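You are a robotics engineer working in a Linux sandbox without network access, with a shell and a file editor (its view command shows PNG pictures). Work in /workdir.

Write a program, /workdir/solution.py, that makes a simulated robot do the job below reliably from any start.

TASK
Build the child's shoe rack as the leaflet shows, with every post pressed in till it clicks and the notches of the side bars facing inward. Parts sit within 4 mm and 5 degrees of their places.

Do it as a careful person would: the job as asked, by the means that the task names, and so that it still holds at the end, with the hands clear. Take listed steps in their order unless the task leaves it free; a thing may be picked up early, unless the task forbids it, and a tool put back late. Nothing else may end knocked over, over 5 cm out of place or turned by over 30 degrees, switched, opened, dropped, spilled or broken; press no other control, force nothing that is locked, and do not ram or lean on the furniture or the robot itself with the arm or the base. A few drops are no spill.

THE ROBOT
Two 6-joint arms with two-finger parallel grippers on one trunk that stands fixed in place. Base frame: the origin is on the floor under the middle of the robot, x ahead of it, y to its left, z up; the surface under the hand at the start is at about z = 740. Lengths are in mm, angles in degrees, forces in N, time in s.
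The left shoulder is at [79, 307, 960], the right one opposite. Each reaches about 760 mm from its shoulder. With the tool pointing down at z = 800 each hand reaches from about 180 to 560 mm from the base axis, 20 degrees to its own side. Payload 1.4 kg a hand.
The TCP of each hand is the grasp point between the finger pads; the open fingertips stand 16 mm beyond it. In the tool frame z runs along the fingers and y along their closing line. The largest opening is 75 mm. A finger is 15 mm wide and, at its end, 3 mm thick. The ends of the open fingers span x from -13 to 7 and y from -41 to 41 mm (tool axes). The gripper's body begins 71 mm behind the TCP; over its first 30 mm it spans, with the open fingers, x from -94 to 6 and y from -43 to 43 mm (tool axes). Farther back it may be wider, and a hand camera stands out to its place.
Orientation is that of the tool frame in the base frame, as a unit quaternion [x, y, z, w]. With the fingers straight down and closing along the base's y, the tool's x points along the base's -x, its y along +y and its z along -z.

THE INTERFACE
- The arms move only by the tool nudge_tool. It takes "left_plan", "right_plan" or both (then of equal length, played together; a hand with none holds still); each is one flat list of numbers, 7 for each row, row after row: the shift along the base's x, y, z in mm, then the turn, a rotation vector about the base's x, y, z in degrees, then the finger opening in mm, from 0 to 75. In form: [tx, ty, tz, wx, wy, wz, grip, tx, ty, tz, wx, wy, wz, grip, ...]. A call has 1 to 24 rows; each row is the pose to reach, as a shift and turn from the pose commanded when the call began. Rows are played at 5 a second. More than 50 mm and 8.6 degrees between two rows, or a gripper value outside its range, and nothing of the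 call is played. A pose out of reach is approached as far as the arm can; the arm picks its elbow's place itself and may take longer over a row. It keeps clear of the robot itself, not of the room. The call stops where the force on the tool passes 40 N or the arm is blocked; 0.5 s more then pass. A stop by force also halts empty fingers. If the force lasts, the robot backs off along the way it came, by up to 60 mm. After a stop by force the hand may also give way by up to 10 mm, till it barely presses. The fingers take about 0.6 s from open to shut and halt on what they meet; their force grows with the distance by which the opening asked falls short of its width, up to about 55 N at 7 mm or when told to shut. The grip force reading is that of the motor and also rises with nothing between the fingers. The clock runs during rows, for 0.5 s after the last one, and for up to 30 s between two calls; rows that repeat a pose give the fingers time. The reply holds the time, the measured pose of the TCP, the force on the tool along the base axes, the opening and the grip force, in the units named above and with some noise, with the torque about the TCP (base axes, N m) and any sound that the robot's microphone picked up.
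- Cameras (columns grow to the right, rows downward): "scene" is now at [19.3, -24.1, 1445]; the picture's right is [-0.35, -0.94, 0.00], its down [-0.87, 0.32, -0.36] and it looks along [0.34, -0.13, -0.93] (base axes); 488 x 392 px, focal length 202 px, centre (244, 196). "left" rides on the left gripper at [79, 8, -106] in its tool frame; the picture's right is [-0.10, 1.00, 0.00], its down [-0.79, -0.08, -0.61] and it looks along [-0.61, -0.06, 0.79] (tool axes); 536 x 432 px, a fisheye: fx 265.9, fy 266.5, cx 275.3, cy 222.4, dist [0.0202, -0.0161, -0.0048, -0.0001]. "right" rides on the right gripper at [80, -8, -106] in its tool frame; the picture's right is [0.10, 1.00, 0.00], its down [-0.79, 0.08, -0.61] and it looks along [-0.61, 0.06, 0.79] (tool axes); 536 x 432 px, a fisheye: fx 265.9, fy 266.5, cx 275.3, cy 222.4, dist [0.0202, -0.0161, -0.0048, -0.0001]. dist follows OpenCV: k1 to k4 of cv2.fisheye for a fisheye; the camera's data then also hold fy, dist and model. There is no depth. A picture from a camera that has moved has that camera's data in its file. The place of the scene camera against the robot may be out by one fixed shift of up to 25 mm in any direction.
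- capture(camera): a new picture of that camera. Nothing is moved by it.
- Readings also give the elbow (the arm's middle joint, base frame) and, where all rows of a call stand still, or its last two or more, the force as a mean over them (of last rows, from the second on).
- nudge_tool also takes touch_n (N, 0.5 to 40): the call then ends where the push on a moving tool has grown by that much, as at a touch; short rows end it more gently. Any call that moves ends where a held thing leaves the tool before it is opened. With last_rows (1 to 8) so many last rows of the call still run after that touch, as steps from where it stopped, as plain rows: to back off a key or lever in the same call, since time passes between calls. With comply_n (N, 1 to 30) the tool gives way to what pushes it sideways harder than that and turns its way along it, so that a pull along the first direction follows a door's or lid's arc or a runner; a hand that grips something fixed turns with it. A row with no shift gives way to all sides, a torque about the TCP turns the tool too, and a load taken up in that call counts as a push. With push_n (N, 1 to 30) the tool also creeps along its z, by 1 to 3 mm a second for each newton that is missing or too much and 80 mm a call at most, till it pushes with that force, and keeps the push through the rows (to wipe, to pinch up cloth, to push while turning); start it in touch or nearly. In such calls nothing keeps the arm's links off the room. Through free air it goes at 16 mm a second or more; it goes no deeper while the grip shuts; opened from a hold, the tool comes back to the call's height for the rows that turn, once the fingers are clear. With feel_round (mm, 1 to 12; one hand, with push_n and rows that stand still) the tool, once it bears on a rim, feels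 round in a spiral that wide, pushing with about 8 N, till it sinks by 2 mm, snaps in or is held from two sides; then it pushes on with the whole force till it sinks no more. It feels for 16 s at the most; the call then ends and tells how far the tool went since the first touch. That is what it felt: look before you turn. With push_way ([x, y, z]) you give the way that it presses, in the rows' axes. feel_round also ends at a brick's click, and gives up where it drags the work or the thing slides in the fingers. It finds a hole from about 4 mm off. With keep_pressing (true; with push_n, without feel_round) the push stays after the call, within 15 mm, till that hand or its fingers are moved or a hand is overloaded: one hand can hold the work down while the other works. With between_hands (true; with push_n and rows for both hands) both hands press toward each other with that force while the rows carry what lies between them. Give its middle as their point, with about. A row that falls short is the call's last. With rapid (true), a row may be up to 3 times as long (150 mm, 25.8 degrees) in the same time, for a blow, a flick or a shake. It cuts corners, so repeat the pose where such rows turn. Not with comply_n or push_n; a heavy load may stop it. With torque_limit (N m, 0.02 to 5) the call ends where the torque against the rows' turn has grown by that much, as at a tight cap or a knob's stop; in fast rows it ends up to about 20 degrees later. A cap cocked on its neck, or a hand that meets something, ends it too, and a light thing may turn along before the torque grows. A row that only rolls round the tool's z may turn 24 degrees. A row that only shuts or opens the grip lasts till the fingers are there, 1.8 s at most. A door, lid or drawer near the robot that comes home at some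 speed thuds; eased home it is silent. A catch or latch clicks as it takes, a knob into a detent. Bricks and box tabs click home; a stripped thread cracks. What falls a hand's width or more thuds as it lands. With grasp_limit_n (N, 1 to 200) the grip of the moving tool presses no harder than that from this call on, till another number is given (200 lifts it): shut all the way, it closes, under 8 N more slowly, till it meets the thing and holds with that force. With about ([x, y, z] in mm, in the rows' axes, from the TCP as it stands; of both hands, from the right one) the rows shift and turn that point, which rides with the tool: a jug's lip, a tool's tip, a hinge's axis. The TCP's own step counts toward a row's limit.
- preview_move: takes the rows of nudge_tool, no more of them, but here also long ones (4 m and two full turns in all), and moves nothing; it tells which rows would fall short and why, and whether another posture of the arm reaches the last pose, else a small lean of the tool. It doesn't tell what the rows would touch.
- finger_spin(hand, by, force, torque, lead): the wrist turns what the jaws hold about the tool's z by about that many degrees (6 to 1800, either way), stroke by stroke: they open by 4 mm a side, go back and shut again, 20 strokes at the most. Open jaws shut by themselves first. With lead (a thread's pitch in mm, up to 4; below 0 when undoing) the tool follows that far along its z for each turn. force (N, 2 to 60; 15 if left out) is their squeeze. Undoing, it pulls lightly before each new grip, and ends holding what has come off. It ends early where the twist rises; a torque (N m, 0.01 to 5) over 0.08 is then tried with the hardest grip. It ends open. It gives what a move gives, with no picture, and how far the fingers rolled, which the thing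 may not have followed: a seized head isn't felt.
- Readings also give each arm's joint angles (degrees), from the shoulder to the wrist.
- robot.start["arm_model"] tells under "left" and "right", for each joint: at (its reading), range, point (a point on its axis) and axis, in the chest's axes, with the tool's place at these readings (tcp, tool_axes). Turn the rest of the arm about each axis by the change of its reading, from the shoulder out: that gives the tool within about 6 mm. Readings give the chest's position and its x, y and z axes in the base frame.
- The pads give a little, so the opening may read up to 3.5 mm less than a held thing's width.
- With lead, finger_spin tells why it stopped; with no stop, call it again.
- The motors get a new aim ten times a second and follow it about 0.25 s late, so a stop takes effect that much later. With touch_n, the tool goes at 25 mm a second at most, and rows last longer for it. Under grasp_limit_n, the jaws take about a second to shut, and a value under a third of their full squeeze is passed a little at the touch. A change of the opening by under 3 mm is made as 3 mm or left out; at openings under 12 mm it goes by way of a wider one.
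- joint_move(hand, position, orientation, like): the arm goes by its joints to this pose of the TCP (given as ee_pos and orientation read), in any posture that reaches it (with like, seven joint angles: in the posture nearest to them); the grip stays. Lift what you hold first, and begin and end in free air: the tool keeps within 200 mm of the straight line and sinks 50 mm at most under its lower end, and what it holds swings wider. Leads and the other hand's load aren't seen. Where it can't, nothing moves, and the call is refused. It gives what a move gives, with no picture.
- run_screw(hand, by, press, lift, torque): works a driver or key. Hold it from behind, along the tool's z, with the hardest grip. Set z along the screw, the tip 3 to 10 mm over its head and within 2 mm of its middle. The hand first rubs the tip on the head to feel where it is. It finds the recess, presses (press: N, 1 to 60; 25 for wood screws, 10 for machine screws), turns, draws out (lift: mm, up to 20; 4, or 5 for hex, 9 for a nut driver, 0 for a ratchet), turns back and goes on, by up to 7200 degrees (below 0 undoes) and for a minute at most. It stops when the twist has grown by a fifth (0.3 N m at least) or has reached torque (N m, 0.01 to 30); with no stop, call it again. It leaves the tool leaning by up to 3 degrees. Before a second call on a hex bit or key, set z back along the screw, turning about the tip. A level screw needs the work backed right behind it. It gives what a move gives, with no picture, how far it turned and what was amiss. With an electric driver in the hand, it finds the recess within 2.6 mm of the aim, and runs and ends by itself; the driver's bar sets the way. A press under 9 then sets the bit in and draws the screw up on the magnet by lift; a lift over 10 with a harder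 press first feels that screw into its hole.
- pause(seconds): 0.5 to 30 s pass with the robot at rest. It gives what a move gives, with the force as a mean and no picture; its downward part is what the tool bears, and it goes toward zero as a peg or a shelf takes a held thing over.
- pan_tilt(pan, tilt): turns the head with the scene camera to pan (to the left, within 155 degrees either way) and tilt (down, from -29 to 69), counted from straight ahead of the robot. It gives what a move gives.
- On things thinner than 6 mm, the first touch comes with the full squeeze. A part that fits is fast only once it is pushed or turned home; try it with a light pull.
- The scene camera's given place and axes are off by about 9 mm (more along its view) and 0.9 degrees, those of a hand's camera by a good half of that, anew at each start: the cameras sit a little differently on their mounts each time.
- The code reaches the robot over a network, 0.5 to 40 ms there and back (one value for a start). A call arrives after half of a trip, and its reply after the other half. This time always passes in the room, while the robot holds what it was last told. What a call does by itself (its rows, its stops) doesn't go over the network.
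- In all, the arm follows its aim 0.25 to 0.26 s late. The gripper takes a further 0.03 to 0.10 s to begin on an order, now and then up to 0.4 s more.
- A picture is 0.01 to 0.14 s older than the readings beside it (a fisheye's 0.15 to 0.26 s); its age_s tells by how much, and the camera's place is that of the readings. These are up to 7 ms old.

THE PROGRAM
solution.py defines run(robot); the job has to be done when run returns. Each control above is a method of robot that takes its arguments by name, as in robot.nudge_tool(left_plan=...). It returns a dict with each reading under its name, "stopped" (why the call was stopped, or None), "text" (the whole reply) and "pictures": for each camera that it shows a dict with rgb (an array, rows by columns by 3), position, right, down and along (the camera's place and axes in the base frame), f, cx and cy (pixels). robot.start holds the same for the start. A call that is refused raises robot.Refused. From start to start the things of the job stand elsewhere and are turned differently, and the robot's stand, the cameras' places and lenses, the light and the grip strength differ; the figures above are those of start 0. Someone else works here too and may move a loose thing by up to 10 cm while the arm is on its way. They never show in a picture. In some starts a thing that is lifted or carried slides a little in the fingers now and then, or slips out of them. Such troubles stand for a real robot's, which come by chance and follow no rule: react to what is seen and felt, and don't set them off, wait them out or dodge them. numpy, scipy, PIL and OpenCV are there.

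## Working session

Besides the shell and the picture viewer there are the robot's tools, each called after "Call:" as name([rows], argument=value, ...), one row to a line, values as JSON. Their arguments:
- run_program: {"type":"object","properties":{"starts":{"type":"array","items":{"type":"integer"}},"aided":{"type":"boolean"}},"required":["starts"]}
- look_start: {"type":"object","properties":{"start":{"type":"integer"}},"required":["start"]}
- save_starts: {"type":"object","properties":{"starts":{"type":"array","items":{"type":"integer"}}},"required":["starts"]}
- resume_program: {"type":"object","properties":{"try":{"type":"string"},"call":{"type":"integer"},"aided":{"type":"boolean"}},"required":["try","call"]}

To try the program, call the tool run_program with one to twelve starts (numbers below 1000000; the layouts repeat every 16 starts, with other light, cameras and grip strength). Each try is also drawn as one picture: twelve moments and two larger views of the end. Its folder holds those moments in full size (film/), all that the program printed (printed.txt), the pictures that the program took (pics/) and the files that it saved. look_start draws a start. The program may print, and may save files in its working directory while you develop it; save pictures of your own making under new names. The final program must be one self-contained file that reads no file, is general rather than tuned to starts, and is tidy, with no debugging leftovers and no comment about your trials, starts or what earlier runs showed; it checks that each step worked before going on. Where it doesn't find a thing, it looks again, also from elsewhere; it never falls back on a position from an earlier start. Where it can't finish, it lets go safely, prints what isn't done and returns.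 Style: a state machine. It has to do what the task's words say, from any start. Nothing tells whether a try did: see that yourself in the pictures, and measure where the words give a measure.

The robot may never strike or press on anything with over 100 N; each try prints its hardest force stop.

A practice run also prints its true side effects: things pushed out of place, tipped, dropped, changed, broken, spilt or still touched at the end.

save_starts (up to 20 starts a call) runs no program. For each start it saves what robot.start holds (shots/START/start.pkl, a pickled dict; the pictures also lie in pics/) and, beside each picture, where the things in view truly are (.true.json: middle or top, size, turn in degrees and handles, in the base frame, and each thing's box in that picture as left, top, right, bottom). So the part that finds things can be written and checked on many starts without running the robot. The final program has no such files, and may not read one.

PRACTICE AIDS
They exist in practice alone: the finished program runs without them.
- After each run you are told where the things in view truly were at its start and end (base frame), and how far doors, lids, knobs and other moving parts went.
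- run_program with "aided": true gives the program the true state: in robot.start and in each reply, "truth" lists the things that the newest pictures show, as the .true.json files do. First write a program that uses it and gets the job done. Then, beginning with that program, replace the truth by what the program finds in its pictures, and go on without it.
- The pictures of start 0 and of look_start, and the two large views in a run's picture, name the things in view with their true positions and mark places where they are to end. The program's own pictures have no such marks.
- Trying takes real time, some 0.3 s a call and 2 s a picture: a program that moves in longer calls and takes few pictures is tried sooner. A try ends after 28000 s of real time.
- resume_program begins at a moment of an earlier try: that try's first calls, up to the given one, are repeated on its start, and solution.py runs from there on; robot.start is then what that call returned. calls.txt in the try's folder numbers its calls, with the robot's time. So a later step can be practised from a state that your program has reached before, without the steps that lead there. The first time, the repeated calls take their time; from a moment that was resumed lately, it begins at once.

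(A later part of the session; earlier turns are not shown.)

```bash
cd /workdir; cat build.py dev/common.py dev/t20.py dev/t21.py dev/t22.py dev/t23.py; cat dev/exp2.py; cat mont.py
```

```text
"""Joins src/*.py into one file.  usage: build.py OUT [extra files appended]"""
import glob,sys
parts=[open(f).read().strip('\n') for f in sorted(glob.glob('/workdir/src/[a-z]_*.py'))+sys.argv[2:]]
open(sys.argv[1],'w').write('\n\n\n'.join(parts)+'\n')
import sys,pickle,subprocess,importlib,time,json,os
sys.path[:0]=['/workdir','/workdir/dev']
subprocess.run([sys.executable,'/workdir/build.py','/workdir/dev/lib.py'],check=True)
from lib import *
import lib
from mont import mont
np.set_printoptions(precision=2,suppress=True,linewidth=200)
def overlay(sight,view,things=None,s=2,fits=None):
    b=sight.belief; img=cv2.resize((255*(view.rgb/255)**.8)[:,:,::-1].astype(np.uint8),None,fx=s,fy=s,interpolation=cv2.INTER_CUBIC)
    for t in things or b.known():
        X=inv(b.camera(view.name))@b.where(t); P,o=sight.outline(view,t.kind,X,sight.surroundings(view,t))
        for u in (view.pixels(apply(X,P))+.5)*s-.5: cv2.circle(img,tuple(np.round(u*16).astype(int)),14,(255,0,255),-1,cv2.LINE_AA,4)
        if t.kind in BARS:
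            u=(view.pixels(apply(X,[[0,0,34],[22,0,34]]))*s).astype(int); cv2.line(img,tuple(u[0]),tuple(u[1]),(0,255,255),2)
        if fits and fits.get(t):
            u=(view.pixels(apply(X,P.mean(0) if len(P) else np.zeros(3)))*s).astype(int); cv2.putText(img,'%d'%(100*fits[t].share),tuple(u),0,.5,(0,255,0),1)
    return img
NAMES={'bottom shelf':SHELF,'rack post':POST,'rack rail':RAIL,'middle side bar':MIDDLE_BAR,'top side bar':TOP_BAR}
def errors(b,truth):
    out=[]
    for tr in truth:
        k=NAMES.get(tr['name']); c=[t for t in b.known() if t.kind is k]
        if k is None: continue
        if not c: out.append((tr['name'],None,None)); continue
        d=[apply(b.where(t),k.shape.ball[:3]*(k is not SHELF)+[0,0,13*(k is SHELF)])-tr['centre'] for t in c]; i=np.argmin(norm(np.array(d)))
        out.append((tr['name'],d[i],c[i]))
    return out
from common import *
ims=[]
for s in range(16):
    st=pickle.load(open(f'../shots/{s}/start.pkl','rb')); b=Belief(st); sg=Sight(b)
    for h in HANDS: b.moved(h,np.array(st[h+'_joint angles'])[JOINTS]*DEG,np.zeros(6),75)
    t0=time.time(); v=sg.view('scene',st['pictures']['scene']); sg.discover(v,[SHELF,BLOCK],800)
    tr=json.load(open(f'../shots/{s}/pics/000_scene.true.json'))['things']
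    e=errors(b,tr); f=sg.follow_all(v,b.known())
    print(s,'%.1fs'%(time.time()-t0),[ (n[-5:],d) for n,d,t in e if n=='bottom shelf'],np.mean([d for n,d,t in e if n=='rack post' and d is not None] or [0],0),sg.back_of_table(v) if b.shelf.pose is not None else '',[sg.find_fingers(h,[View(h,st['pictures'][h])]) for h in HANDS],[between(MOUNTS[h],b.mounts[h])[:3] for h in HANDS])
    img=overlay(sg,v,fits=f)
    for h in HANDS:
        for x in moved_balls(inv(b.camera('scene')),b.arm(h)):
            if x[2]>60: u=v.pixels(x[:3])*2; cv2.circle(img,tuple(u.astype(int)),int(2*x[3]*202/x[2]),(0,255,0),1)
    ims.append(img)
mont([ims[i] for i in(0,3,7,11)],'../v/a.png',2,.8)
from common import *
def run(s,show=False,verbose=True):
    st=pickle.load(open(f'../runs/012_start{s}/start.pkl','rb')); L=pickle.load(open(f'../runs/012_start{s}/log.pkl','rb'))
    b=Belief(st); sg=Sight(b); Q={}; views={h:[] for h in HANDS}; ims=[]; truth={}
    for h in HANDS: b.moved(h,np.array(st[h+'_joint angles'])[JOINTS]*DEG,np.zeros(6),75)
    for t in st['truth']: truth[(t['name'],tuple(t['centre']))]=t
    pics=[e for e in L if e['kind']=='pic']
    for h in HANDS: sg.find_fingers(h,[View(h,e['pic']) for e in pics if e['h']==h][:4])
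    if verbose: print([between(MOUNTS[h],b.mounts[h])*[1,1,1,57,57,57] for h in HANDS])
    for e in L:
        if e['kind']=='move':
            b.moved(e['h'],e['q'],np.clip((e['aims'][-1]-e['q'])/(np.array([.15,.6,.5,.6,.5,.4])*DEG),-1,1),75); continue
        for t in e['truth']: truth[(t['name'],tuple(t['centre']))]=t
        t0=time.time(); v=sg.view(e['h'],e['pic']); C0=b.camera(v.name); P0=b.camera_moves(v.name); A=adjoint(inv(C0))@(P0-(b.thing_moves(b.shelf) if b.shelf.pose is not None else 0)); S0=np.sqrt(np.diag(A@b.P@A.T)); X0=inv(C0)@(b.shelf.pose if b.shelf.pose is not None else np.eye(4))
        f=sg.follow_all(v,b.known()); t1=time.time()
        if v.name=='scene': sg.discover(v,[SHELF,BLOCK],800); sv=v; wall=sg.back_of_table(v); print(np.array(wall))
        else: sg.discover(v,[MIDDLE_BAR,TOP_BAR,RAIL],wall[0]+10)
        X1=inv(b.camera(v.name))@b.shelf.pose; U=np.array([1,1,1,57.3,57.3,57.3])
        if verbose: print(v.name[0],'%.1f %.1f'%(t1-t0,time.time()-t1),'inn',local(inv(X0),inv(X1))*U,'sd',S0*U,' '.join('%s%d'%(t.kind.name[0],100*x.share) for t,x in f.items() if x),[round(t.side,1) for t in b.of(*BARS)])
        ims.append(overlay(sg,v,fits=f))
    print('wall',np.array(sg.back_of_table(sv)),'found',len(b.known()))
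    for n,d,t in sorted(errors(b,truth.values()),key=lambda x:x[0]): print('   ',n,d, '%.1f'%heading(t.pose[:3,:3]@t.kind.axis) if t else '',end='')
    print()
    for h in HANDS: print(h,(b.errors[h]/DEG).reshape(4,6))
    return ims
if __name__=='__main__':
    ims=run(int(sys.argv[1])); mont([ims[int(i)] for i in sys.argv[2:]],'../v/a.png',2,.75)
from common import *
import collections,t21
R=collections.defaultdict(list)
orig=Sight.follow
def follow(self,view,thing):
    f=orig(self,view,thing)
    if f and f.share>.5 and view.name!='scene':
        k=thing.kind; P,o=self.outline(view,k,f.pose,self.surroundings(view,thing))
        if len(P)>5:
            uv,n,_=view.linearise(f.pose,P,o); off,ok=view.edges(uv,n,k.colour,np.full(len(P),4.)); d=norm(apply(f.pose,P)); eye=inv(f.pose)[:3,3]
            for p,oo,x,g,dd in zip(P,o,off,ok,d):
                if dd>330: continue
                if k is SHELF:
                    if norm(np.abs(p[:2])-[SOCKET_X,SOCKET_Y])<12.6: c='socket z%d'%p[2] if p[2] in(7,26) else 'socket side'
                    elif abs(p[0])>146.7 and p[2] in(4.5,19.5): c='beam z%d %s'%(p[2],'out' if abs(p[0])>156 else 'in')
                    else: c='slat z%d %s'%(p[2],'outer' if abs(p[1])>59 else 'gap')
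                elif k in BARS:
                    if norm([p[0],abs(p[1])-SOCKET_Y])<13: c='tube z%d'%p[2] if p[2] in(0,40,31.5) else 'tube side' if abs(norm([p[0],abs(p[1])-SOCKET_Y])-12.5)<.01 else 'dome'
                    else: c='body z%d'%p[2] if p[2] in(8.4,19,33.7) else 'body vert'
                elif k is BLOCK: c='x' if abs(p[0])==45 else 'y'; c+=' z%d'%p[2]
                else: c='end '+('cap' if eye[2]*np.sign(p[2])>abs(p[2]) else 'far') if abs(p[2])>k.length/2-1 else 'side'
                R[k.name,c].append((x*dd/266,g))
    return f
Sight.follow=follow
for s in(0,3,9): t21.run(s,verbose=False)
for c in sorted(R):
    a=np.array(R[c]); x=a[a[:,1]>0,0]
    print(c,len(a),'found %.2f'%a[:,1].mean(),np.percentile(x,[10,25,50,75,90]) if len(x) else '')
from common import *
ims=[]
for s in(0,3,9,14):
    st=pickle.load(open(f'../runs/012_start{s}/start.pkl','rb')); L=pickle.load(open(f'../runs/012_start{s}/log.pkl','rb'))
    b=Belief(st); sg=Sight(b)
    for e in L:
        if e['kind']=='move': b.moved(e['h'],e['q'],np.zeros(6),75)
        else: break
    v=sg.view('scene',e['pic'])
    for t in(b.shelf,b.block):
        for c in sg.candidates(v,t.kind,800)[:3]:
            sc,f,T=sg.locate(v,t,*c); print(s,t.kind.name,np.array(c),round(sc,2),f and f.count,f and (b.camera('scene')@f.pose)[:3,3])
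    sg.discover(v,[SHELF,BLOCK],800); ims.append(overlay(sg,v,s=4)[350:1050,300:1400])
mont(ims,'../v/a.png',2,.7)
import sys,pickle; sys.path.insert(0,'/workdir/src')
from a_geometry import *
np.set_printoptions(precision=2,suppress=True,linewidth=180)
D0=np.array([.4,1.6,1.0,1.3,1.0,.95])*DEG
class Arm:
    def __init__(s,robot,h,log):
        s.robot,s.h,s.log=robot,h,log; s.k=Kinematics(robot.start,h); s.read(robot.start); s.aim=s.q.copy(); s.cmd=s.T.copy()
    def read(s,r):
        s.r=r; h=s.h; s.T=pose(Rotation.from_quat(r[h+'_orientation']).as_matrix(),r[h+'_ee_pos']); q=np.array(r[h+'_joint angles'])[JOINTS]*DEG
        F=s.k.forward(q); W=np.array([10,10,10,1000,1000,1000.]); A=s.k.jacobian(q,F[:3,3])*W[:,None]
        s.q=q+np.linalg.solve(A.T@A+np.eye(6)/(.03*DEG)**2,A.T@(W*between(F,s.T)))
    def play(s,qs,tag,g=75):
        for i in range(0,len(qs),24):
            q0=s.q; Ts=s.k.forward(np.array(qs[i:i+24])); rows=[np.r_[between(s.cmd,T)*[1,1,1,1/DEG,1/DEG,1/DEG],g] for T in Ts]
            r=s.robot.nudge_tool(**{s.h+'_plan':np.ravel(rows).tolist()}); s.read(r); s.cmd=Ts[-1]; s.aim=qs[i:i+24][-1]
            ex=[l for l in r['text'].split('\n') if not l.startswith(('left_','right_','chest','head','t:')) and 'joints allow' not in l]
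            if ex: print(tag,ex)
            if r['stopped']: s.cmd=s.T.copy(); s.aim=s.q.copy()
            s.log.append(dict(kind='move',h=s.h,tag=tag,q0=q0,q=s.q,aims=np.array(qs[i:i+24]),r={k:v for k,v in r.items() if k!='pictures'}))
    def ramp(s,qs):
        out=[];a=s.aim
        for b in qs:
            d=between(s.k.forward(a),s.k.forward(b)); n=int(max(norm(d[:3])/38,norm(d[3:])/DEG/7,np.abs(a-b).max()/DEG/7))+1
            out+=[a+(b-a)*i/n for i in range(1,n+1)]; a=b
        return out
    def go(s,T,tag='go',hold=2):
        q=s.k.inverse(T); assert s.k.margin(q)>2,(T,q/DEG); a=q+np.sign(q-s.q)*D0; s.play(s.ramp([a])+[a]*hold,tag)
    def approach(s,T,lead,e,n,tag):
        q=s.k.inverse(T); pre=q-lead; sg=np.sign(lead)
        s.play(s.ramp([pre+np.sign(pre-s.q)*D0,pre+np.sign(pre-s.q)*D0]+[pre+e+lead*i/n for i in range(1,n+1)]+[q+e]*2),tag); return q
    def cap(s,tag,cam=None):
        c=s.robot.capture(camera=cam or s.h); s.log.append(dict(kind='pic',h=cam or s.h,pic=c['pictures'][cam or s.h],q=s.q,aim=s.aim,r={k:v for k,v in s.r.items() if k!='pictures'},truth=c.get('truth'),tag=tag))
def run(robot):
    log=[]; A={h:Arm(robot,h,log) for h in HANDS}; pickle.dump(robot.start,open('start.pkl','wb'))
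    sh=np.array([o['centre'] for o in robot.start['truth'] if 'shelf' in o['name']][0])
    park={h:tool([300,sg*470,1020],sg*35,10) for h,sg in zip(HANDS,(1,-1))}
    for h in HANDS: A[h].go(park[h])
    A['left'].cap('scene','scene')
    for h,sg in zip(HANDS,(1,-1)):
        a=A[h]
        for dx,dy,z,az,tilt in[(-40,300,1000,-30,0),(-100,120,960,-10,0),(-20,60,900,-100,0),(-130,0,1040,-20,15),(-60,200,900,-60,20),(0,200,960,-110,10),(-160,180,900,-45,25),(20,380,960,-10,10)]:
            T=tool([max(sh[0]+dx,250),sh[1]+sg*dy,z],sg*az,tilt)
            while a.k.margin(a.k.inverse(T))<6: T=shifted(T,15*unit([260-T[0,3],sg*300-T[1,3],0]))
            a.go(T,'tour'); a.cap('tour')
        for p,az,tilt in[([540,150,920],-18,30),([380,160,920],-20,25),([520,150,1000],-18,45)][:3 if h=='left' else 2]:
            T=tool([p[0]-(60 if h=='right' else 0),sg*p[1],p[2]],sg*az,tilt); a.go(shifted(T,[0,0,25]))
            lead=a.k.inverse(T)-a.k.inverse(shifted(T,[0,0,18])); m=np.array([.4,.8,.8,1,1,1])*DEG
            lead=np.where(np.abs(lead)<m,np.where(lead<-1e-4,-m,m),lead); print(h,p,'lead',lead/DEG)
            for n in(3,7):
                e=np.sign(lead)*D0
                for i,dz in enumerate((0,0,0,-7)):
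                    G=shifted(T,[0,0,dz]); q=a.approach(G,lead,e,n,f'ilc{n}')
                    print('  n',n,'tip err',apply(a.T@inv(G),G[:3,3]-[0,0,100])-(G[:3,3]-[0,0,100]),'e',(a.aim-a.q)/DEG); e=a.aim-a.q
            for dz in(-12,-17):
                G=shifted(T,[0,0,dz]); q=a.k.inverse(G); a.play([q+e]*2,'cont'); print('  cont tip err',apply(a.T@inv(G),G[:3,3]-[0,0,100])-(G[:3,3]-[0,0,100]),'e',(a.aim-a.q)/DEG)
        a.go(park[h])
    pickle.dump(log,open('log.pkl','wb'))
import sys, cv2, numpy as np
def mont(files, out, cols=2, s=1.0):
    ims=[cv2.imread(f) if isinstance(f,str) else f for f in files]
    ims=[cv2.resize(i,None,fx=s,fy=s,interpolation=cv2.INTER_CUBIC) for i in ims]
    h=max(i.shape[0] for i in ims); w=max(i.shape[1] for i in ims)
    rows=(len(ims)+cols-1)//cols
    M=np.zeros((rows*h,cols*w,3),np.uint8)
    for k,i in enumerate(ims):
        M[(k//cols)*h:(k//cols)*h+i.shape[0],(k%cols)*w:(k%cols)*w+i.shape[1]]=i
    cv2.imwrite(out,M)
if __name__=='__main__':
    mont(sys.argv[4:],sys.argv[1],int(sys.argv[2]),float(sys.argv[3]))
```

View /workdir/start0/pics/000_scene.png

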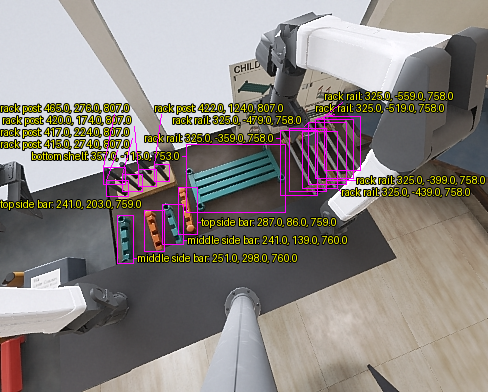

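```bash
cd /workdir; sed -i 's/Shape(\[(-45, 45, -97, 97, 29, 30)\], step=6)/Shape([(-45, 45, -97, 97, 0, 30)], step=6)/' src/b_shapes.py; cd dev; python t23.py; cat > t24.py <<'E'
from common import *
ims=[]
for s in(0,3,9,14):
    L=pickle.load(open(f'../runs/012_start{s}/log.pkl','rb')); P=[e for e in L if e['kind']=='pic']
    ims+=[P[i]['pic']['rgb'][:,:,::-1] for i in(1,8,9)]
mont(ims,'../v/b.png',3,.9)
E
python t24.py
```

```text
0 shelf [ 356. -116.   90.] 0.7 228 [ 356.63 -113.2   749.24]
0 shelf [352.  -8.  85.] 0.27 230 [362.13  -7.53 740.92]
0 shelf [ 284. -200.    0.] 0.21 224 [ 254.75 -194.63  737.29]
0 post block [428. 240.  95.] 0.76 104 [450.37 208.59 743.94]
0 post block [432. 196.  95.] 0.77 104 [449.38 208.   745.34]
0 post block [400. 120.  20.] 0.3 104 [404.04 122.29 739.81]
3 shelf [456. -76.  80.] 0.78 230 [461.18 -75.47 739.35]
3 shelf [452.  44.  95.] 0.36 230 [454.45  43.89 740.58]
3 shelf [ 508. -168.  170.] 0.12 221 [ 524.8  -171.16  740.97]
3 post block [572. 272.  90.] 0.62 104 [585.35 269.18 741.1 ]
3 post block [572. 224.  90.] 0.84 104 [585.75 229.68 742.13]
3 post block [560. 320. 110.] 0.38 104 [567.72 320.4  740.66]
9 shelf [436.   0. 105.] 0.8 226 [437.89   0.64 749.53]
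9 shelf [392. 160. 100.] 0.26 226 [400.51 158.05 739.6 ]
9 shelf [ 396. -112.   20.] 0.22 228 [ 370.18 -118.99  737.28]
9 post block [388. 372. 175.] 0.49 104 [374.54 346.95 735.76]
9 post block [360. 228.   5.] 0.35 104 [370.79 220.52 739.14]
9 post block [544. 332.  85.] 0.8 104 [564.31 343.63 746.89]
14 shelf [444.  12.  90.] 0.64 227 [443.59  10.12 748.92]
14 shelf [ 440. -144.   85.] 0.29 225 [ 443.35 -147.78  740.77]
14 shelf [520. -84. 175.] 0.15 282 [550.95 -84.7  742.55]
14 post block [524. 328.  95.] 0.7 104 [542.28 341.57 743.37]
14 post block [364. 432. 170.] 0.6 104 [366.31 449.47 741.51]
14 post block [372. 248. 175.] 0.49 104 [370.1  271.96 741.93]
```

View /workdir/v/b.png

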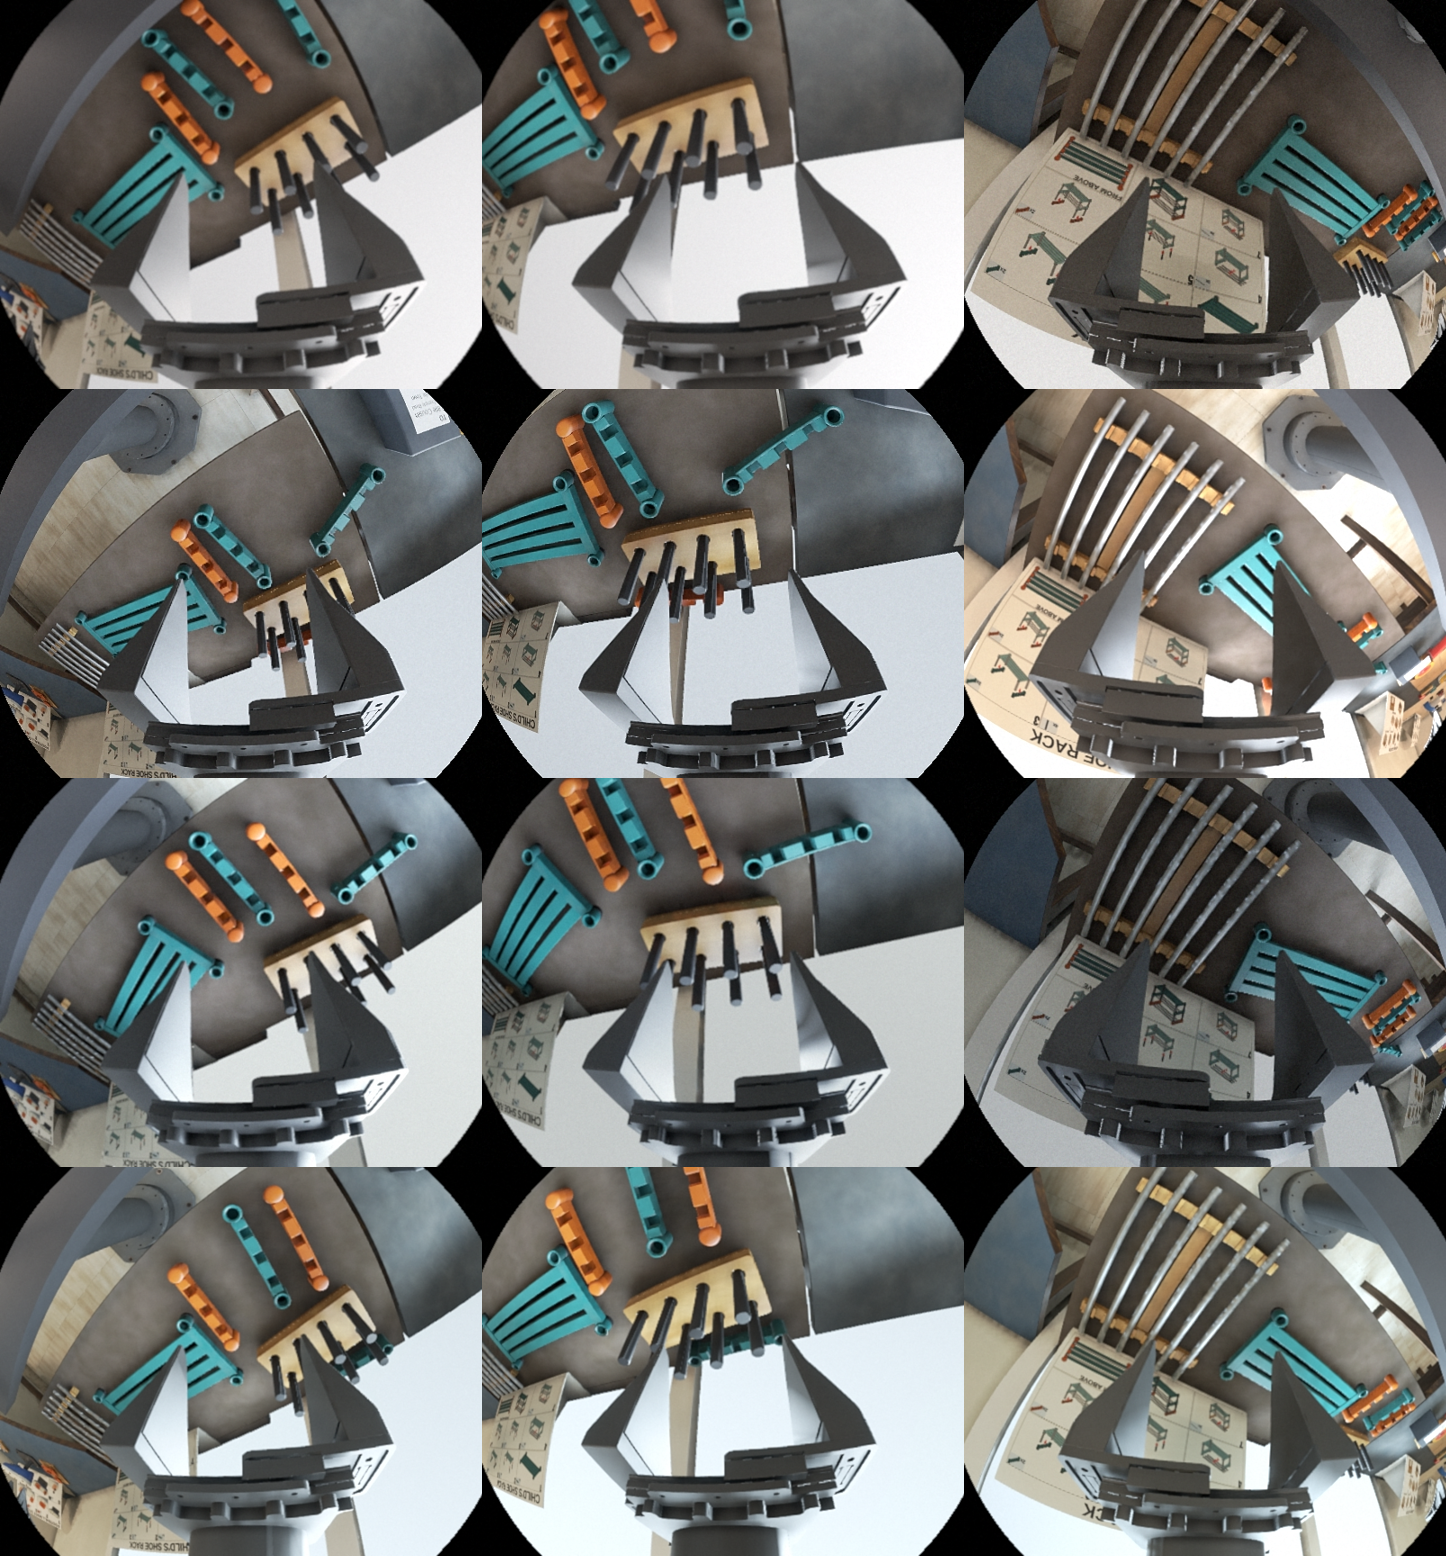

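```bash
cd /workdir; python - <<'E'
import re
p='src/d_sight.py'; s=open(p).read()
old=s[s.index("    def locate("):s.index("    def stock(")]
new='''    def locate(self, view, thing, x, y, angle):
        """The best fit of the thing, lying in any of its ways, near a place on the table: score, fit and resting pose."""
        belief, kind, fits = self.belief, thing.kind, []
        back, surroundings = inv(belief.camera(view.name)), self.surroundings(view, thing)
        frame = at(x, y, TABLE) @ turn("z", angle)
        for rest in kind.rests:
            A = adjoint(inv(frame @ rest)) @ belief.camera_moves(view.name)
            doubt = np.linalg.inv(np.linalg.inv(A @ belief.P @ A.T) + np.linalg.inv(spread(4, 1)))
            doubt += carried(self.lying_doubt(kind, 10), frame, frame @ rest)
            fit = self.fit(view, kind, back @ frame @ rest, doubt, surroundings)
            if fit and fit.count > 30 and view.shows(apply(fit.pose, kind.ends)).all():
                fits.append((fit.share - 0.08 * (rest is not kind.rests[0]), fit, frame, rest))
            if fits and fits[0][0] > 0.85:
                break
        return max(fits, key=lambda f: f[0], default=(0,))

    @staticmethod
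    def lying_doubt(kind, mm):
        height = 4 if kind.round else 0.2
        return spread([mm, mm, height], [0.1, 0.08 * height + 0.1, min(8, 0.8 * mm / kind.length / DEG)])

    def discover(self, view, kinds, far_edge):
        """Looks for the things of these kinds that have no pose."""
        belief = self.belief
        for kind in kinds:
            missing = [t for t in belief.of(kind) if t.pose is None]
            if not missing:
                continue
            finds = [self.locate(view, missing[0], *place) for place in self.candidates(view, kind, far_edge)]
            least = 0.5 if kind is SHELF else 0.65
            for _, fit, frame, rest in sorted((f for f in finds if f[0] > least), key=lambda f: -f[0]):
                if not missing or self.taken(kind, belief.camera(view.name) @ fit.pose):
                    continue
                thing = missing[0]
                belief.put(thing, frame @ rest, carried(self.lying_doubt(kind, 40), frame, frame @ rest))
                belief.observe_thing(view.name, thing, fit)
                if kind is not BLOCK or self.stock(view, thing):
                    self.follow_all(view, belief.group(missing.pop(0)))

'''
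s=s.replace(old,new)
s=s.replace('''        floor = spread([0.9, 0.9, 0.3], 0.15) if soft else spread(0.15, 0.3 / kind.length / DEG)
''','''        floor = spread([0.9, 0.9, 0.3], 0.15) if soft else spread(0.15, 0.3 / kind.length / DEG)
        floor *= max(1, norm(apply(X, points).mean(0)) / view.focal[0]) ** 2
''')
open(p,'w').write(s)
p='src/b_shapes.py'; s=open(p).read()
s=s.replace("Rod(6, 320, 4.2)","Rod(6, 320, 5.2)")
open(p,'w').write(s)
p='dev/t21.py'; s=open(p).read()
s=s.replace("sg.discover(v,[SHELF,BLOCK],800)","sg.discover(v,[SHELF],800)").replace("[MIDDLE_BAR,TOP_BAR,RAIL],wall","[MIDDLE_BAR,TOP_BAR,BLOCK,RAIL],wall")
open(p,'w').write(s)
E
cd dev; for s in 0 3 9 14; do python t21.py $s 1 2 9 10 | grep -v '^ \[\|^left\|^right' | cut -c1-8,105-900 | tail -n 19 | awk 'NR<=3||NR>=9&&NR<=11||NR>=18'; done
```

```text
s 0.0 0., 0.0, 0.0, 0.0]
l 0.1 1.at64(0.7), 0.0, np.float64(1.0), np.float64(0.8)]
l 0.1 1. t82 [np.float64(1.6), 0.0, np.float64(2.0), np.float64(2.2)]
l 0.4 1.t75 p81 p95 p100 p92 p76 p71 p45 p100 r58 [np.float64(2.2), 0.0, np.float64(2.3), np.float64(2.2)]
r 0.4 1. t82 r98 r91 p93 p100 [np.float64(2.2), 0.0, np.float64(2.3), np.float64(2.2)]
r 0.3 0.74 r100 r95 r66 p100 p100 p95 p95 p100 p100 [np.float64(2.2), 0.0, np.float64(2.3), np.float64(2.2)]
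wall [ 5
    bottside bar [ 2.45  1.77 -0.14] -174.6    rack post [2.23 0.49 0.75] 155.7    rack post [3.16 0.19 0.64] 52.4    rack post [2.41 0.14 0.7 ] -164.3    rack post [ 2.99 -0.02  0.59] -31.8    rack post [3.17 0.77 0.35] -37.0    rack rail [ 1.67 -0.94  0.53] -0.0    rack rail [ 0.98 -1.51 -0.2 ] -0.1    rack rail [ 0.98 38.49 -0.2 ] -0.1    rack rail [13.8  -1.4  -2.43] -0.1    rack rail [13.8  38.6  -2.43] -0.1    rack rail [13.8  78.6  -2.43] -0.1    top side bar [3.18 2.42 0.19] 4.9    top side bar [2.72 0.57 0.17] 177.8
s 0.0 0., 0.0, 0.0, 0.0]
l 0.1 1.at64(1.0), np.float64(0.7), np.float64(0.8), 0.0]
l 0.1 1.np.float64(2.1), np.float64(0.8), np.float64(1.9), 0.0]
l 0.3 0.95 t88 p89 p87 p100 p77 p100 p89 p93 r81 p100 [np.float64(2.1), np.float64(1.6), np.float64(2.7), np.float64(0.2)]
r 0.2 0.88 t86 s79 [np.float64(2.1), np.float64(1.6), np.float64(2.7), np.float64(0.2)]
r 0.2 0.84 r83 p79 r95 r90 [np.float64(2.1), np.float64(2.0), np.float64(2.7), np.float64(0.2)]
wall [ 7
    bottr [ 3.27 -5.28 -0.11] -173.6    rack post [ 5.23 -6.6   0.26] 24.4    rack post [ 3.62 -6.84  0.47] -12.6    rack post [ 2.51 -6.78  0.69] 141.4    rack post [ 2.12 -7.16  0.97] -108.6    rack post [ 5.01 -7.52  0.25] 60.9    rack rail [-5.44 -8.05 -1.56] -0.7    rack rail [-5.44 31.95 -1.56] -0.7    rack rail [-27.15  -8.57  -2.29] -0.9    rack rail [ -8.12 -10.09  -1.49] -0.8    rack rail [ -8.97 -10.34  -1.61] -0.9    rack rail [ -9.54 -10.81  -2.2 ] -0.9    top side bar [ 2.24 -7.62 -0.04] 79.1    top side bar [ 2.1  -4.81  0.41] 177.5
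s 0.0 0., 0.0, 0.0, 0.0]
l 0.1 1.at64(0.5), 0.0, np.float64(1.3), np.float64(0.9)]
l 0.1 1.np.float64(1.5), 0.0, np.float64(2.4), np.float64(2.4)]
l 0.2 0.t97 p93 p89 p96 p88 p100 p96 p92 r94 [np.float64(2.1), np.float64(0.9), np.float64(2.4), np.float64(2.4)]
r 0.2 0. t85 r72 r88 [np.float64(2.1), np.float64(0.9), np.float64(2.4), np.float64(2.4)]
r 0.3 0.69 m80 r91 r96 r90 r82 r87 p100 p100 [np.float64(2.1), np.float64(1.5), np.float64(2.4), np.float64(2.4)]
wall [65
    bottar [-1.99  8.7   0.08] -176.0    rack post [-3.87 11.97  0.26] 130.3    rack post [-2.58 11.83  0.11] -146.7    rack post [-2.14 11.14  0.2 ] -76.6    rack post [-1.33 10.83  0.07] -61.1    rack post [-2.91 12.37  0.27] -127.8    rack rail [ 7.95  7.77 -0.99] 0.8    rack rail [  8.9  -32.17  -0.17] 0.8    rack rail [ 8.9   7.83 -0.17] 0.8    rack rail [ 8.15  5.99 -2.76] 0.7    rack rail [36.44  6.29 -2.1 ] 0.7    rack rail [37.44 46.29 -2.1 ] 0.7    top side bar [-2.98  9.61  0.36] 5.5    top side bar [-0.85  8.97  0.17] -179.2
s 0.0 0., 0.0, 0.0, 0.0]
l 0.1 1.at64(1.1), 0.0, np.float64(0.8), np.float64(1.4)]
l 0.3 0.87 p82 p92 p81 p96 p82 p93 p96 [np.float64(2.1), 0.0, np.float64(1.9), np.float64(2.6)]
l 0.2 1.84 p96 p100 p52 p65 p84 p76 p98 r92 [np.float64(2.1), np.float64(0.2), np.float64(2.9), np.float64(2.6)]
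r 0.2 0.87 r84 t84 s58 p100 [np.float64(2.1), np.float64(0.2), np.float64(2.9), np.float64(2.6)]
r 0.3 0.61 r87 r96 r88 r91 r93 p84 p100 p100 p100 [np.float64(2.1), np.float64(0.2), np.float64(2.9), np.float64(2.6)]
wall [65
    bottr [-1.24  6.76  0.12] 173.6    rack post [-2.33  9.1   1.13] 161.8    rack post [-1.28  9.26  0.72] 174.8    rack post [-0.5   9.54  0.62] 164.5    rack post [0.22 9.59 0.48] -101.3    rack post [-2.09  9.58  0.61] 42.8    rack rail [ 7.85  5.02 -0.98] 1.2    rack rail [ 8.11  5.59 -5.43] 1.2    rack rail [ 7.45  5.26 -0.72] 1.1    rack rail [ 8.77  3.78 -1.06] 0.9    rack rail [ 9.23  3.36 -0.3 ] 0.9    rack rail [22.83  3.09  0.57] 0.8    top side bar [-1.37  7.39  0.2 ] -5.2    top side bar [ 0.95  6.45 -0.05] 176.8
```

```bash
cd /workdir/dev; cat > t21.py <<'E'
from common import *
def run(s,verbose=True):
    st=pickle.load(open(f'../runs/012_start{s}/start.pkl','rb')); L=pickle.load(open(f'../runs/012_start{s}/log.pkl','rb'))
    b=Belief(st); sg=Sight(b); ims=[]; truth={}
    for h in HANDS: b.moved(h,np.array(st[h+'_joint angles'])[JOINTS]*DEG,np.zeros(6),75)
    for t in st['truth']: truth[(t['name'],tuple(t['centre']))]=t
    pics=[e for e in L if e['kind']=='pic']
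    for h in HANDS: sg.find_fingers(h,[View(h,e['pic']) for e in pics if e['h']==h][:4])
    for e in L:
        if e['kind']=='move':
            b.moved(e['h'],e['q'],np.clip((e['aims'][-1]-e['q'])/(np.array([.15,.6,.5,.6,.5,.4])*DEG),-1,1),75); continue
        for t in e['truth']: truth[(t['name'],tuple(t['centre']))]=t
        v=sg.view(e['h'],e['pic']); f=sg.follow_all(v,b.known()); old=b.known()
        if v.name=='scene': sg.discover(v,[SHELF],800); wall=sg.back_of_table(v)
        else: sg.discover(v,[MIDDLE_BAR,TOP_BAR,BLOCK,RAIL],wall[0]+10)
        new=[t for t in b.known() if t not in old and t.kind is not POST]
        if verbose and new: print(len(ims),v.name[0],'new',[(t.kind.name[:4],*map(int,t.pose[:3,3]),int(norm(t.pose[:3,3]-b.camera(v.name)[:3,3]))) for t in new])
        ims.append(overlay(sg,v,fits=f))
    E=errors(b,truth.values())
    if verbose:
        print(s,'found',len(b.known()),'misses',[t.misses for t in b.known() if t.misses])
        for n in NAMES: print('   ',n,*[np.round(d).astype(int) for m,d,t in E if m==n and d is not None])
    return ims
if __name__=='__main__':
    if len(sys.argv)>1: ims=run(int(sys.argv[1])); mont([ims[int(i)] for i in sys.argv[2:]],'../v/a.png',2,.7)
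    else: [run(s) for s in(0,3,9,14)]
E
python t21.py; python t21.py 0 9 10 13 16 >/dev/null
```

```text
0 s new [('shel', 358, -114, 740, 771)]
1 l new [('midd', 241, 144, 739, 373), ('top ', 243, 209, 739, 364), ('top ', 285, 88, 740, 390)]
2 l new [('rail', 326, -409, 751, 548)]
4 l new [('post', 444, 198, 740, 501), ('rail', 326, -365, 754, 558)]
9 r new [('rail', 431, -564, 753, 397)]
10 r new [('rail', 391, -443, 753, 417), ('rail', 339, -483, 753, 413)]
15 r new [('rail', 159, 5, 743, 442)]
0 found 19 misses []
    bottom shelf [ 2 -1  0]
    rack post [2 0 1] [3 0 1] [2 0 1] [3 0 1] [3 1 0]
    rack rail [ 2 -1  1] [ 1 -2  0] [ 1 38  0] [14 -1 -2] [14 39 -2] [14 79 -2]
    middle side bar [  -8 -157    0] [2 2 0]
    top side bar [3 2 0] [3 1 0]
0 s new [('shel', 461, -73, 739, 842)]
1 l new [('midd', 425, 208, 740, 402), ('midd', 457, 391, 739, 410), ('top ', 424, 151, 740, 420)]
2 l new [('rail', 487, -310, 753, 533)]
4 l new [('post', 588, 236, 740, 562)]
5 l new [('top ', 684, 176, 739, 415)]
9 r new [('rail', 472, -519, 753, 402), ('rail', 472, -437, 754, 385), ('rail', 472, -478, 754, 391)]
10 r new [('rail', 452, -397, 752, 391)]
15 r new [('rail', 196, 45, 752, 441)]
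3 found 20 misses []
    bottom shelf [-1 -7  0]
    rack post [ 5 -7  0] [ 4 -7  0] [ 3 -7  1] [ 2 -7  1] [ 5 -8  0]
    rack rail [-5 -8 -2] [-5 32 -2] [-27  -9  -2] [ -8 -10  -1] [ -9 -10  -2] [-10 -11  -2]
    middle side bar [ 5 -4  0] [ 3 -5  0]
    top side bar [ 2 -8  0] [ 2 -5  0]
0 s new [('shel', 435, 6, 740, 808)]
1 l new [('midd', 345, 297, 740, 376), ('top ', 380, 367, 740, 379), ('top ', 345, 247, 739, 386)]
4 l new [('post', 546, 339, 740, 585), ('rail', 413, -223, 753, 509), ('rail', 317, -261, 757, 498)]
8 l new [('midd', 439, 489, 739, 333)]
9 r new [('rail', 414, -343, 755, 363), ('rail', 442, -383, 754, 376), ('rail', 489, -424, 754, 402)]
10 r new [('rail', 419, -300, 754, 381)]
9 found 20 misses []
    bottom shelf [3 9 0]
    rack post [-4 12  0] [-3 12  0] [-2 11  0] [-1 11  0] [-3 12  0]
    rack rail [ 8  8 -1] [  9 -32   0] [9 8 0] [ 8  6 -3] [36  6 -2] [37 46 -2]
    middle side bar [-5 10  0] [-2  9  0]
    top side bar [-3 10  0] [-1  9  0]
0 s new [('shel', 442, 11, 740, 796)]
1 l new [('post', 533, 332, 740, 441), ('midd', 357, 332, 739, 376), ('top ', 375, 216, 739, 405), ('top ', 368, 393, 739, 378)]
2 l new [('rail', 350, -227, 753, 505)]
8 l new [('midd', 613, 369, 739, 406)]
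9 r new [('rail', 449, -427, 754, 406), ('rail', 420, -385, 755, 387), ('rail', 420, -344, 753, 386), ('rail', 419, -258, 750, 397)]
10 r new [('rail', 430, -299, 751, 395)]
14 found 20 misses [1]
    bottom shelf [4 7 0]
    rack post [-2  9  1] [-1  9  1] [ 0 10  1] [ 0 10  0] [-2 10  1]
    rack rail [ 8  5 -1] [ 8  6 -5] [ 7  5 -1] [ 9  4 -1] [9 3 0] [23  3  1]
    middle side bar [-3 11  0] [-1  7  0]
    top side bar [-1  7  0] [1 6 0]
```

View /workdir/v/a.png

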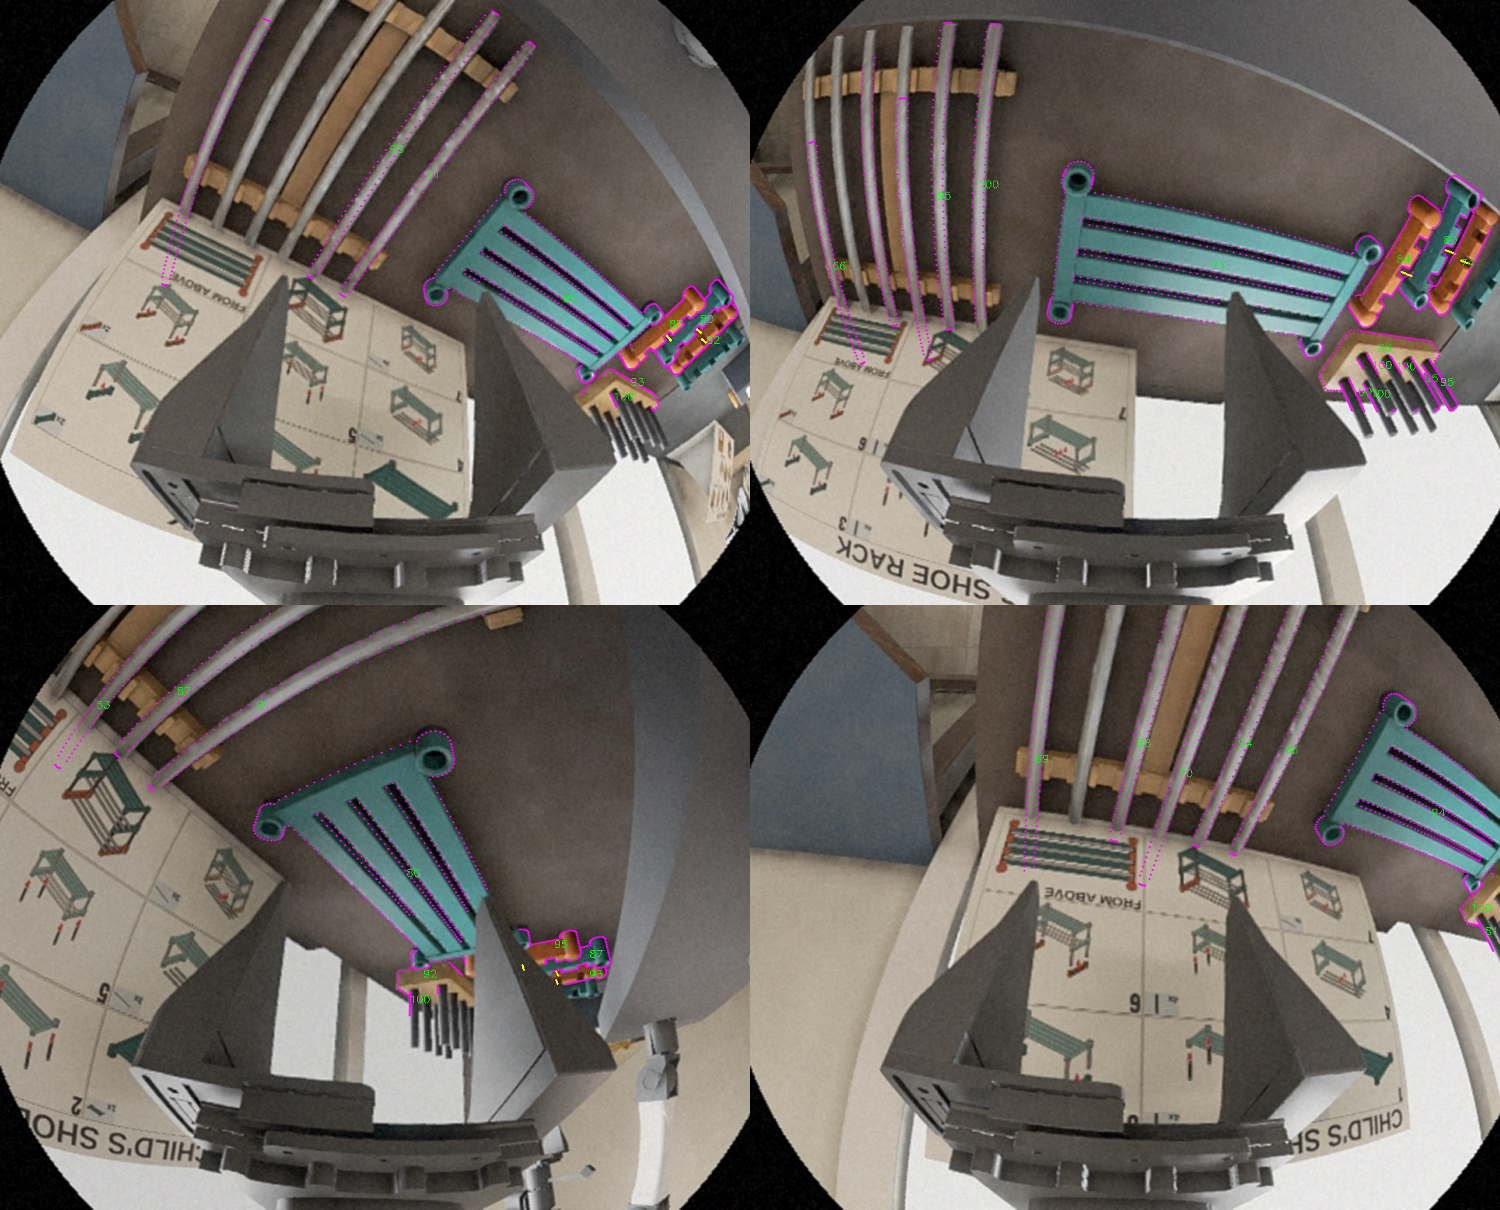

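```bash
cd /workdir; python - <<'E'
p='src/d_sight.py'; s=open(p).read()
old=s[s.index("            fit = self.fit(view, kind, back @ frame @ rest, doubt, surroundings)"):s.index("            if fits and fits[0][0] > 0.85:")]
new='''            fit = self.fit(view, kind, back @ frame @ rest, doubt, surroundings)
            if fit and kind is RAIL:
                X = self.slide(view, fit.pose)
                fit = None if X is None else self.fit(view, kind, X, spread(1.5, 0.3), surroundings)
            if fit and fit.count > 30 and view.shows(apply(fit.pose, kind.ends)).all():
                fits.append((fit.share - 0.08 * (rest is not kind.rests[0]), fit, frame, rest))
'''
s=s.replace(old,new)
s=s.replace('''    @staticmethod
    def lying_doubt(''','''    @staticmethod
    def slide(view, X):
        """Moves a rail along itself to where the bright line in the picture ends; None if that has no clear end."""
        z, length = np.arange(-300, 301), int(RAIL.length)
        lines = apply(X, z[:, None, None] * UP + np.outer([0, -10, 10], unit(np.cross(UP, inv(X)[:3, 3]))))
        values, shown = sample(view.signal("silver"), view.pixels(lines)), view.shows(lines[:, 0])
        ridge = (np.clip(values[:, 0] - values[:, 1:].mean(1), 0, 0.4) - 0.15) * shown
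        rise = 8 * gaussian_filter1d(values[:, 0], 2.5, order=1) * shown
        ends = np.clip([rise[:-length], -rise[length:]], 0, 0.6)
        best = np.argmax(np.convolve(ridge, np.ones(length + 1), "valid") / 20 + ends.sum(0))
        return X @ at(0, 0, z[best] + length / 2) if ends[:, best].max() > 0.3 else None

    @staticmethod
    def lying_doubt(''')
s=s.replace("(norm(P) < (1100 if view.name == \"scene\" else 560))","(norm(P) < (1100 if view.name == \"scene\" else 520))")
s=s.replace("xs, ys = np.arange(100, far_edge, cell), np.arange(-700, 700, cell)","xs, ys = np.arange(*depths, cell), np.arange(-700, 700, cell)")
s=s.replace("def candidates(self, view, kind, far_edge, thing=None)","def candidates(self, view, kind, depths, thing=None)")
s=s.replace("def discover(self, view, kinds, far_edge)","def discover(self, view, kinds, depths)").replace("self.candidates(view, kind, far_edge)]","self.candidates(view, kind, depths)]")
s=s.replace('''"""Looks for the things of these kinds that have no pose."""''','''"""Looks for the things of these kinds that have no pose, between two values of x."""''')
open(p,'w').write(s)
p='dev/t21.py'; s=open(p).read()
s=s.replace("[SHELF],800)","[SHELF],(150,700))").replace("RAIL],wall[0]+10)","RAIL],(wall[0]-420,wall[0]+10))")
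open(p,'w').write(s)
E
cd dev; python t21.py | grep -v 'post \[\|side bar'; python t21.py 3 9 10 12 15 >/dev/null; python - <<'E'
import json
for s in (7,):
  for c in('scene','left','right'):
    for t in json.load(open(f'/workdir/shots/{s}/pics/000_{c}.true.json'))['things']:
        if 'rail' in t['name'] or 'shelf' in t['name']: print(t['name'],t['centre'],t.get('turn'))
E
```

```text
0 s new [('shel', 359, -114, 740, 772)]
1 l new [('midd', 241, 144, 740, 373), ('top ', 244, 208, 739, 364), ('top ', 285, 88, 740, 390)]
4 l new [('post', 444, 197, 740, 501)]
9 r new [('rail', 324, -404, 761, 349), ('rail', 323, -362, 753, 366)]
0 found 15 misses []
    bottom shelf [ 2 -1  0]
    rack rail [ 1 -1  0] [ 1 -1  1] [ 1 39  1] [ 1 79  1] [  1 119   1] [  1 159   1]
0 s new [('shel', 461, -73, 739, 842)]
1 l new [('midd', 424, 208, 740, 402), ('midd', 457, 391, 739, 410), ('top ', 423, 151, 740, 420)]
8 l new [('post', 586, 240, 740, 384)]
9 r new [('rail', 472, -477, 754, 390), ('rail', 472, -518, 753, 401), ('rail', 472, -437, 755, 384)]
13 r new [('rail', 471, -314, 750, 258)]
15 r new [('rail', 506, -356, 740, 362)]
3 found 18 misses []
    bottom shelf [-2 -6  0]
    rack rail [-6 -8 -1] [ 1 -7 -7] [ 1 33 -7] [ -9 -10  -2] [-10 -10  -2] [-10 -11  -3]
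0 s new [('shel', 435, 6, 740, 808)]
1 l new [('midd', 341, 297, 740, 376), ('top ', 376, 367, 740, 380), ('top ', 342, 247, 739, 386)]
4 l new [('rail', 413, -231, 748, 518), ('rail', 412, -226, 754, 511)]
8 l new [('midd', 440, 489, 740, 337)]
9 r new [('rail', 414, -343, 756, 359), ('rail', 413, -261, 752, 371), ('rail', 434, -382, 759, 364)]
10 r new [('rail', 418, -294, 764, 368)]
9 found 11 misses []
    bottom shelf [1 8 0]
    rack post
    rack rail [ 7  5 -5] [ 7  8 -2] [8 9 5] [ 8  7 -2] [29  8  3] [30 48  3]
0 s new [('shel', 442, 10, 740, 797)]
1 l new [('post', 532, 334, 740, 441), ('midd', 356, 333, 739, 376), ('top ', 367, 394, 739, 378), ('top ', 375, 217, 739, 405)]
8 l new [('midd', 612, 372, 739, 406)]
9 r new [('rail', 431, -378, 758, 385), ('rail', 428, -251, 750, 397), ('rail', 463, -420, 753, 408), ('rail', 428, -209, 751, 407)]
10 r new [('rail', 426, -300, 751, 393), ('rail', 428, -341, 754, 411)]
14 found 20 misses [1]
    bottom shelf [3 7 0]
    rack rail [ 8  6 -1] [ 9  7 -7] [ 6  5 -1] [ 8  4 -2] [10  3 -2] [32  3 -2]
bottom shelf [424.0, -10.0, 753.0] None
rack rail [272.0, -37.0, 746.0] None
rack rail [375.0, -299.0, 758.0] None
rack rail [375.0, -339.0, 758.0] None
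rack rail [375.0, -379.0, 758.0] None
rack rail [375.0, -419.0, 758.0] None
rack rail [375.0, -459.0, 758.0] None
bottom shelf [424.0, -10.0, 753.0] None
rack rail [272.0, -37.0, 746.0] None
rack rail [375.0, -299.0, 758.0] None
rack rail [375.0, -339.0, 758.0] None
rack rail [375.0, -379.0, 758.0] None
rack rail [375.0, -419.0, 758.0] None
rack rail [375.0, -459.0, 758.0] None
bottom shelf [424.0, -10.0, 753.0] None
rack rail [272.0, -37.0, 746.0] None
rack rail [375.0, -299.0, 758.0] None
rack rail [375.0, -339.0, 758.0] None
rack rail [375.0, -379.0, 758.0] None
rack rail [375.0, -419.0, 758.0] None
rack rail [375.0, -459.0, 758.0] None
```

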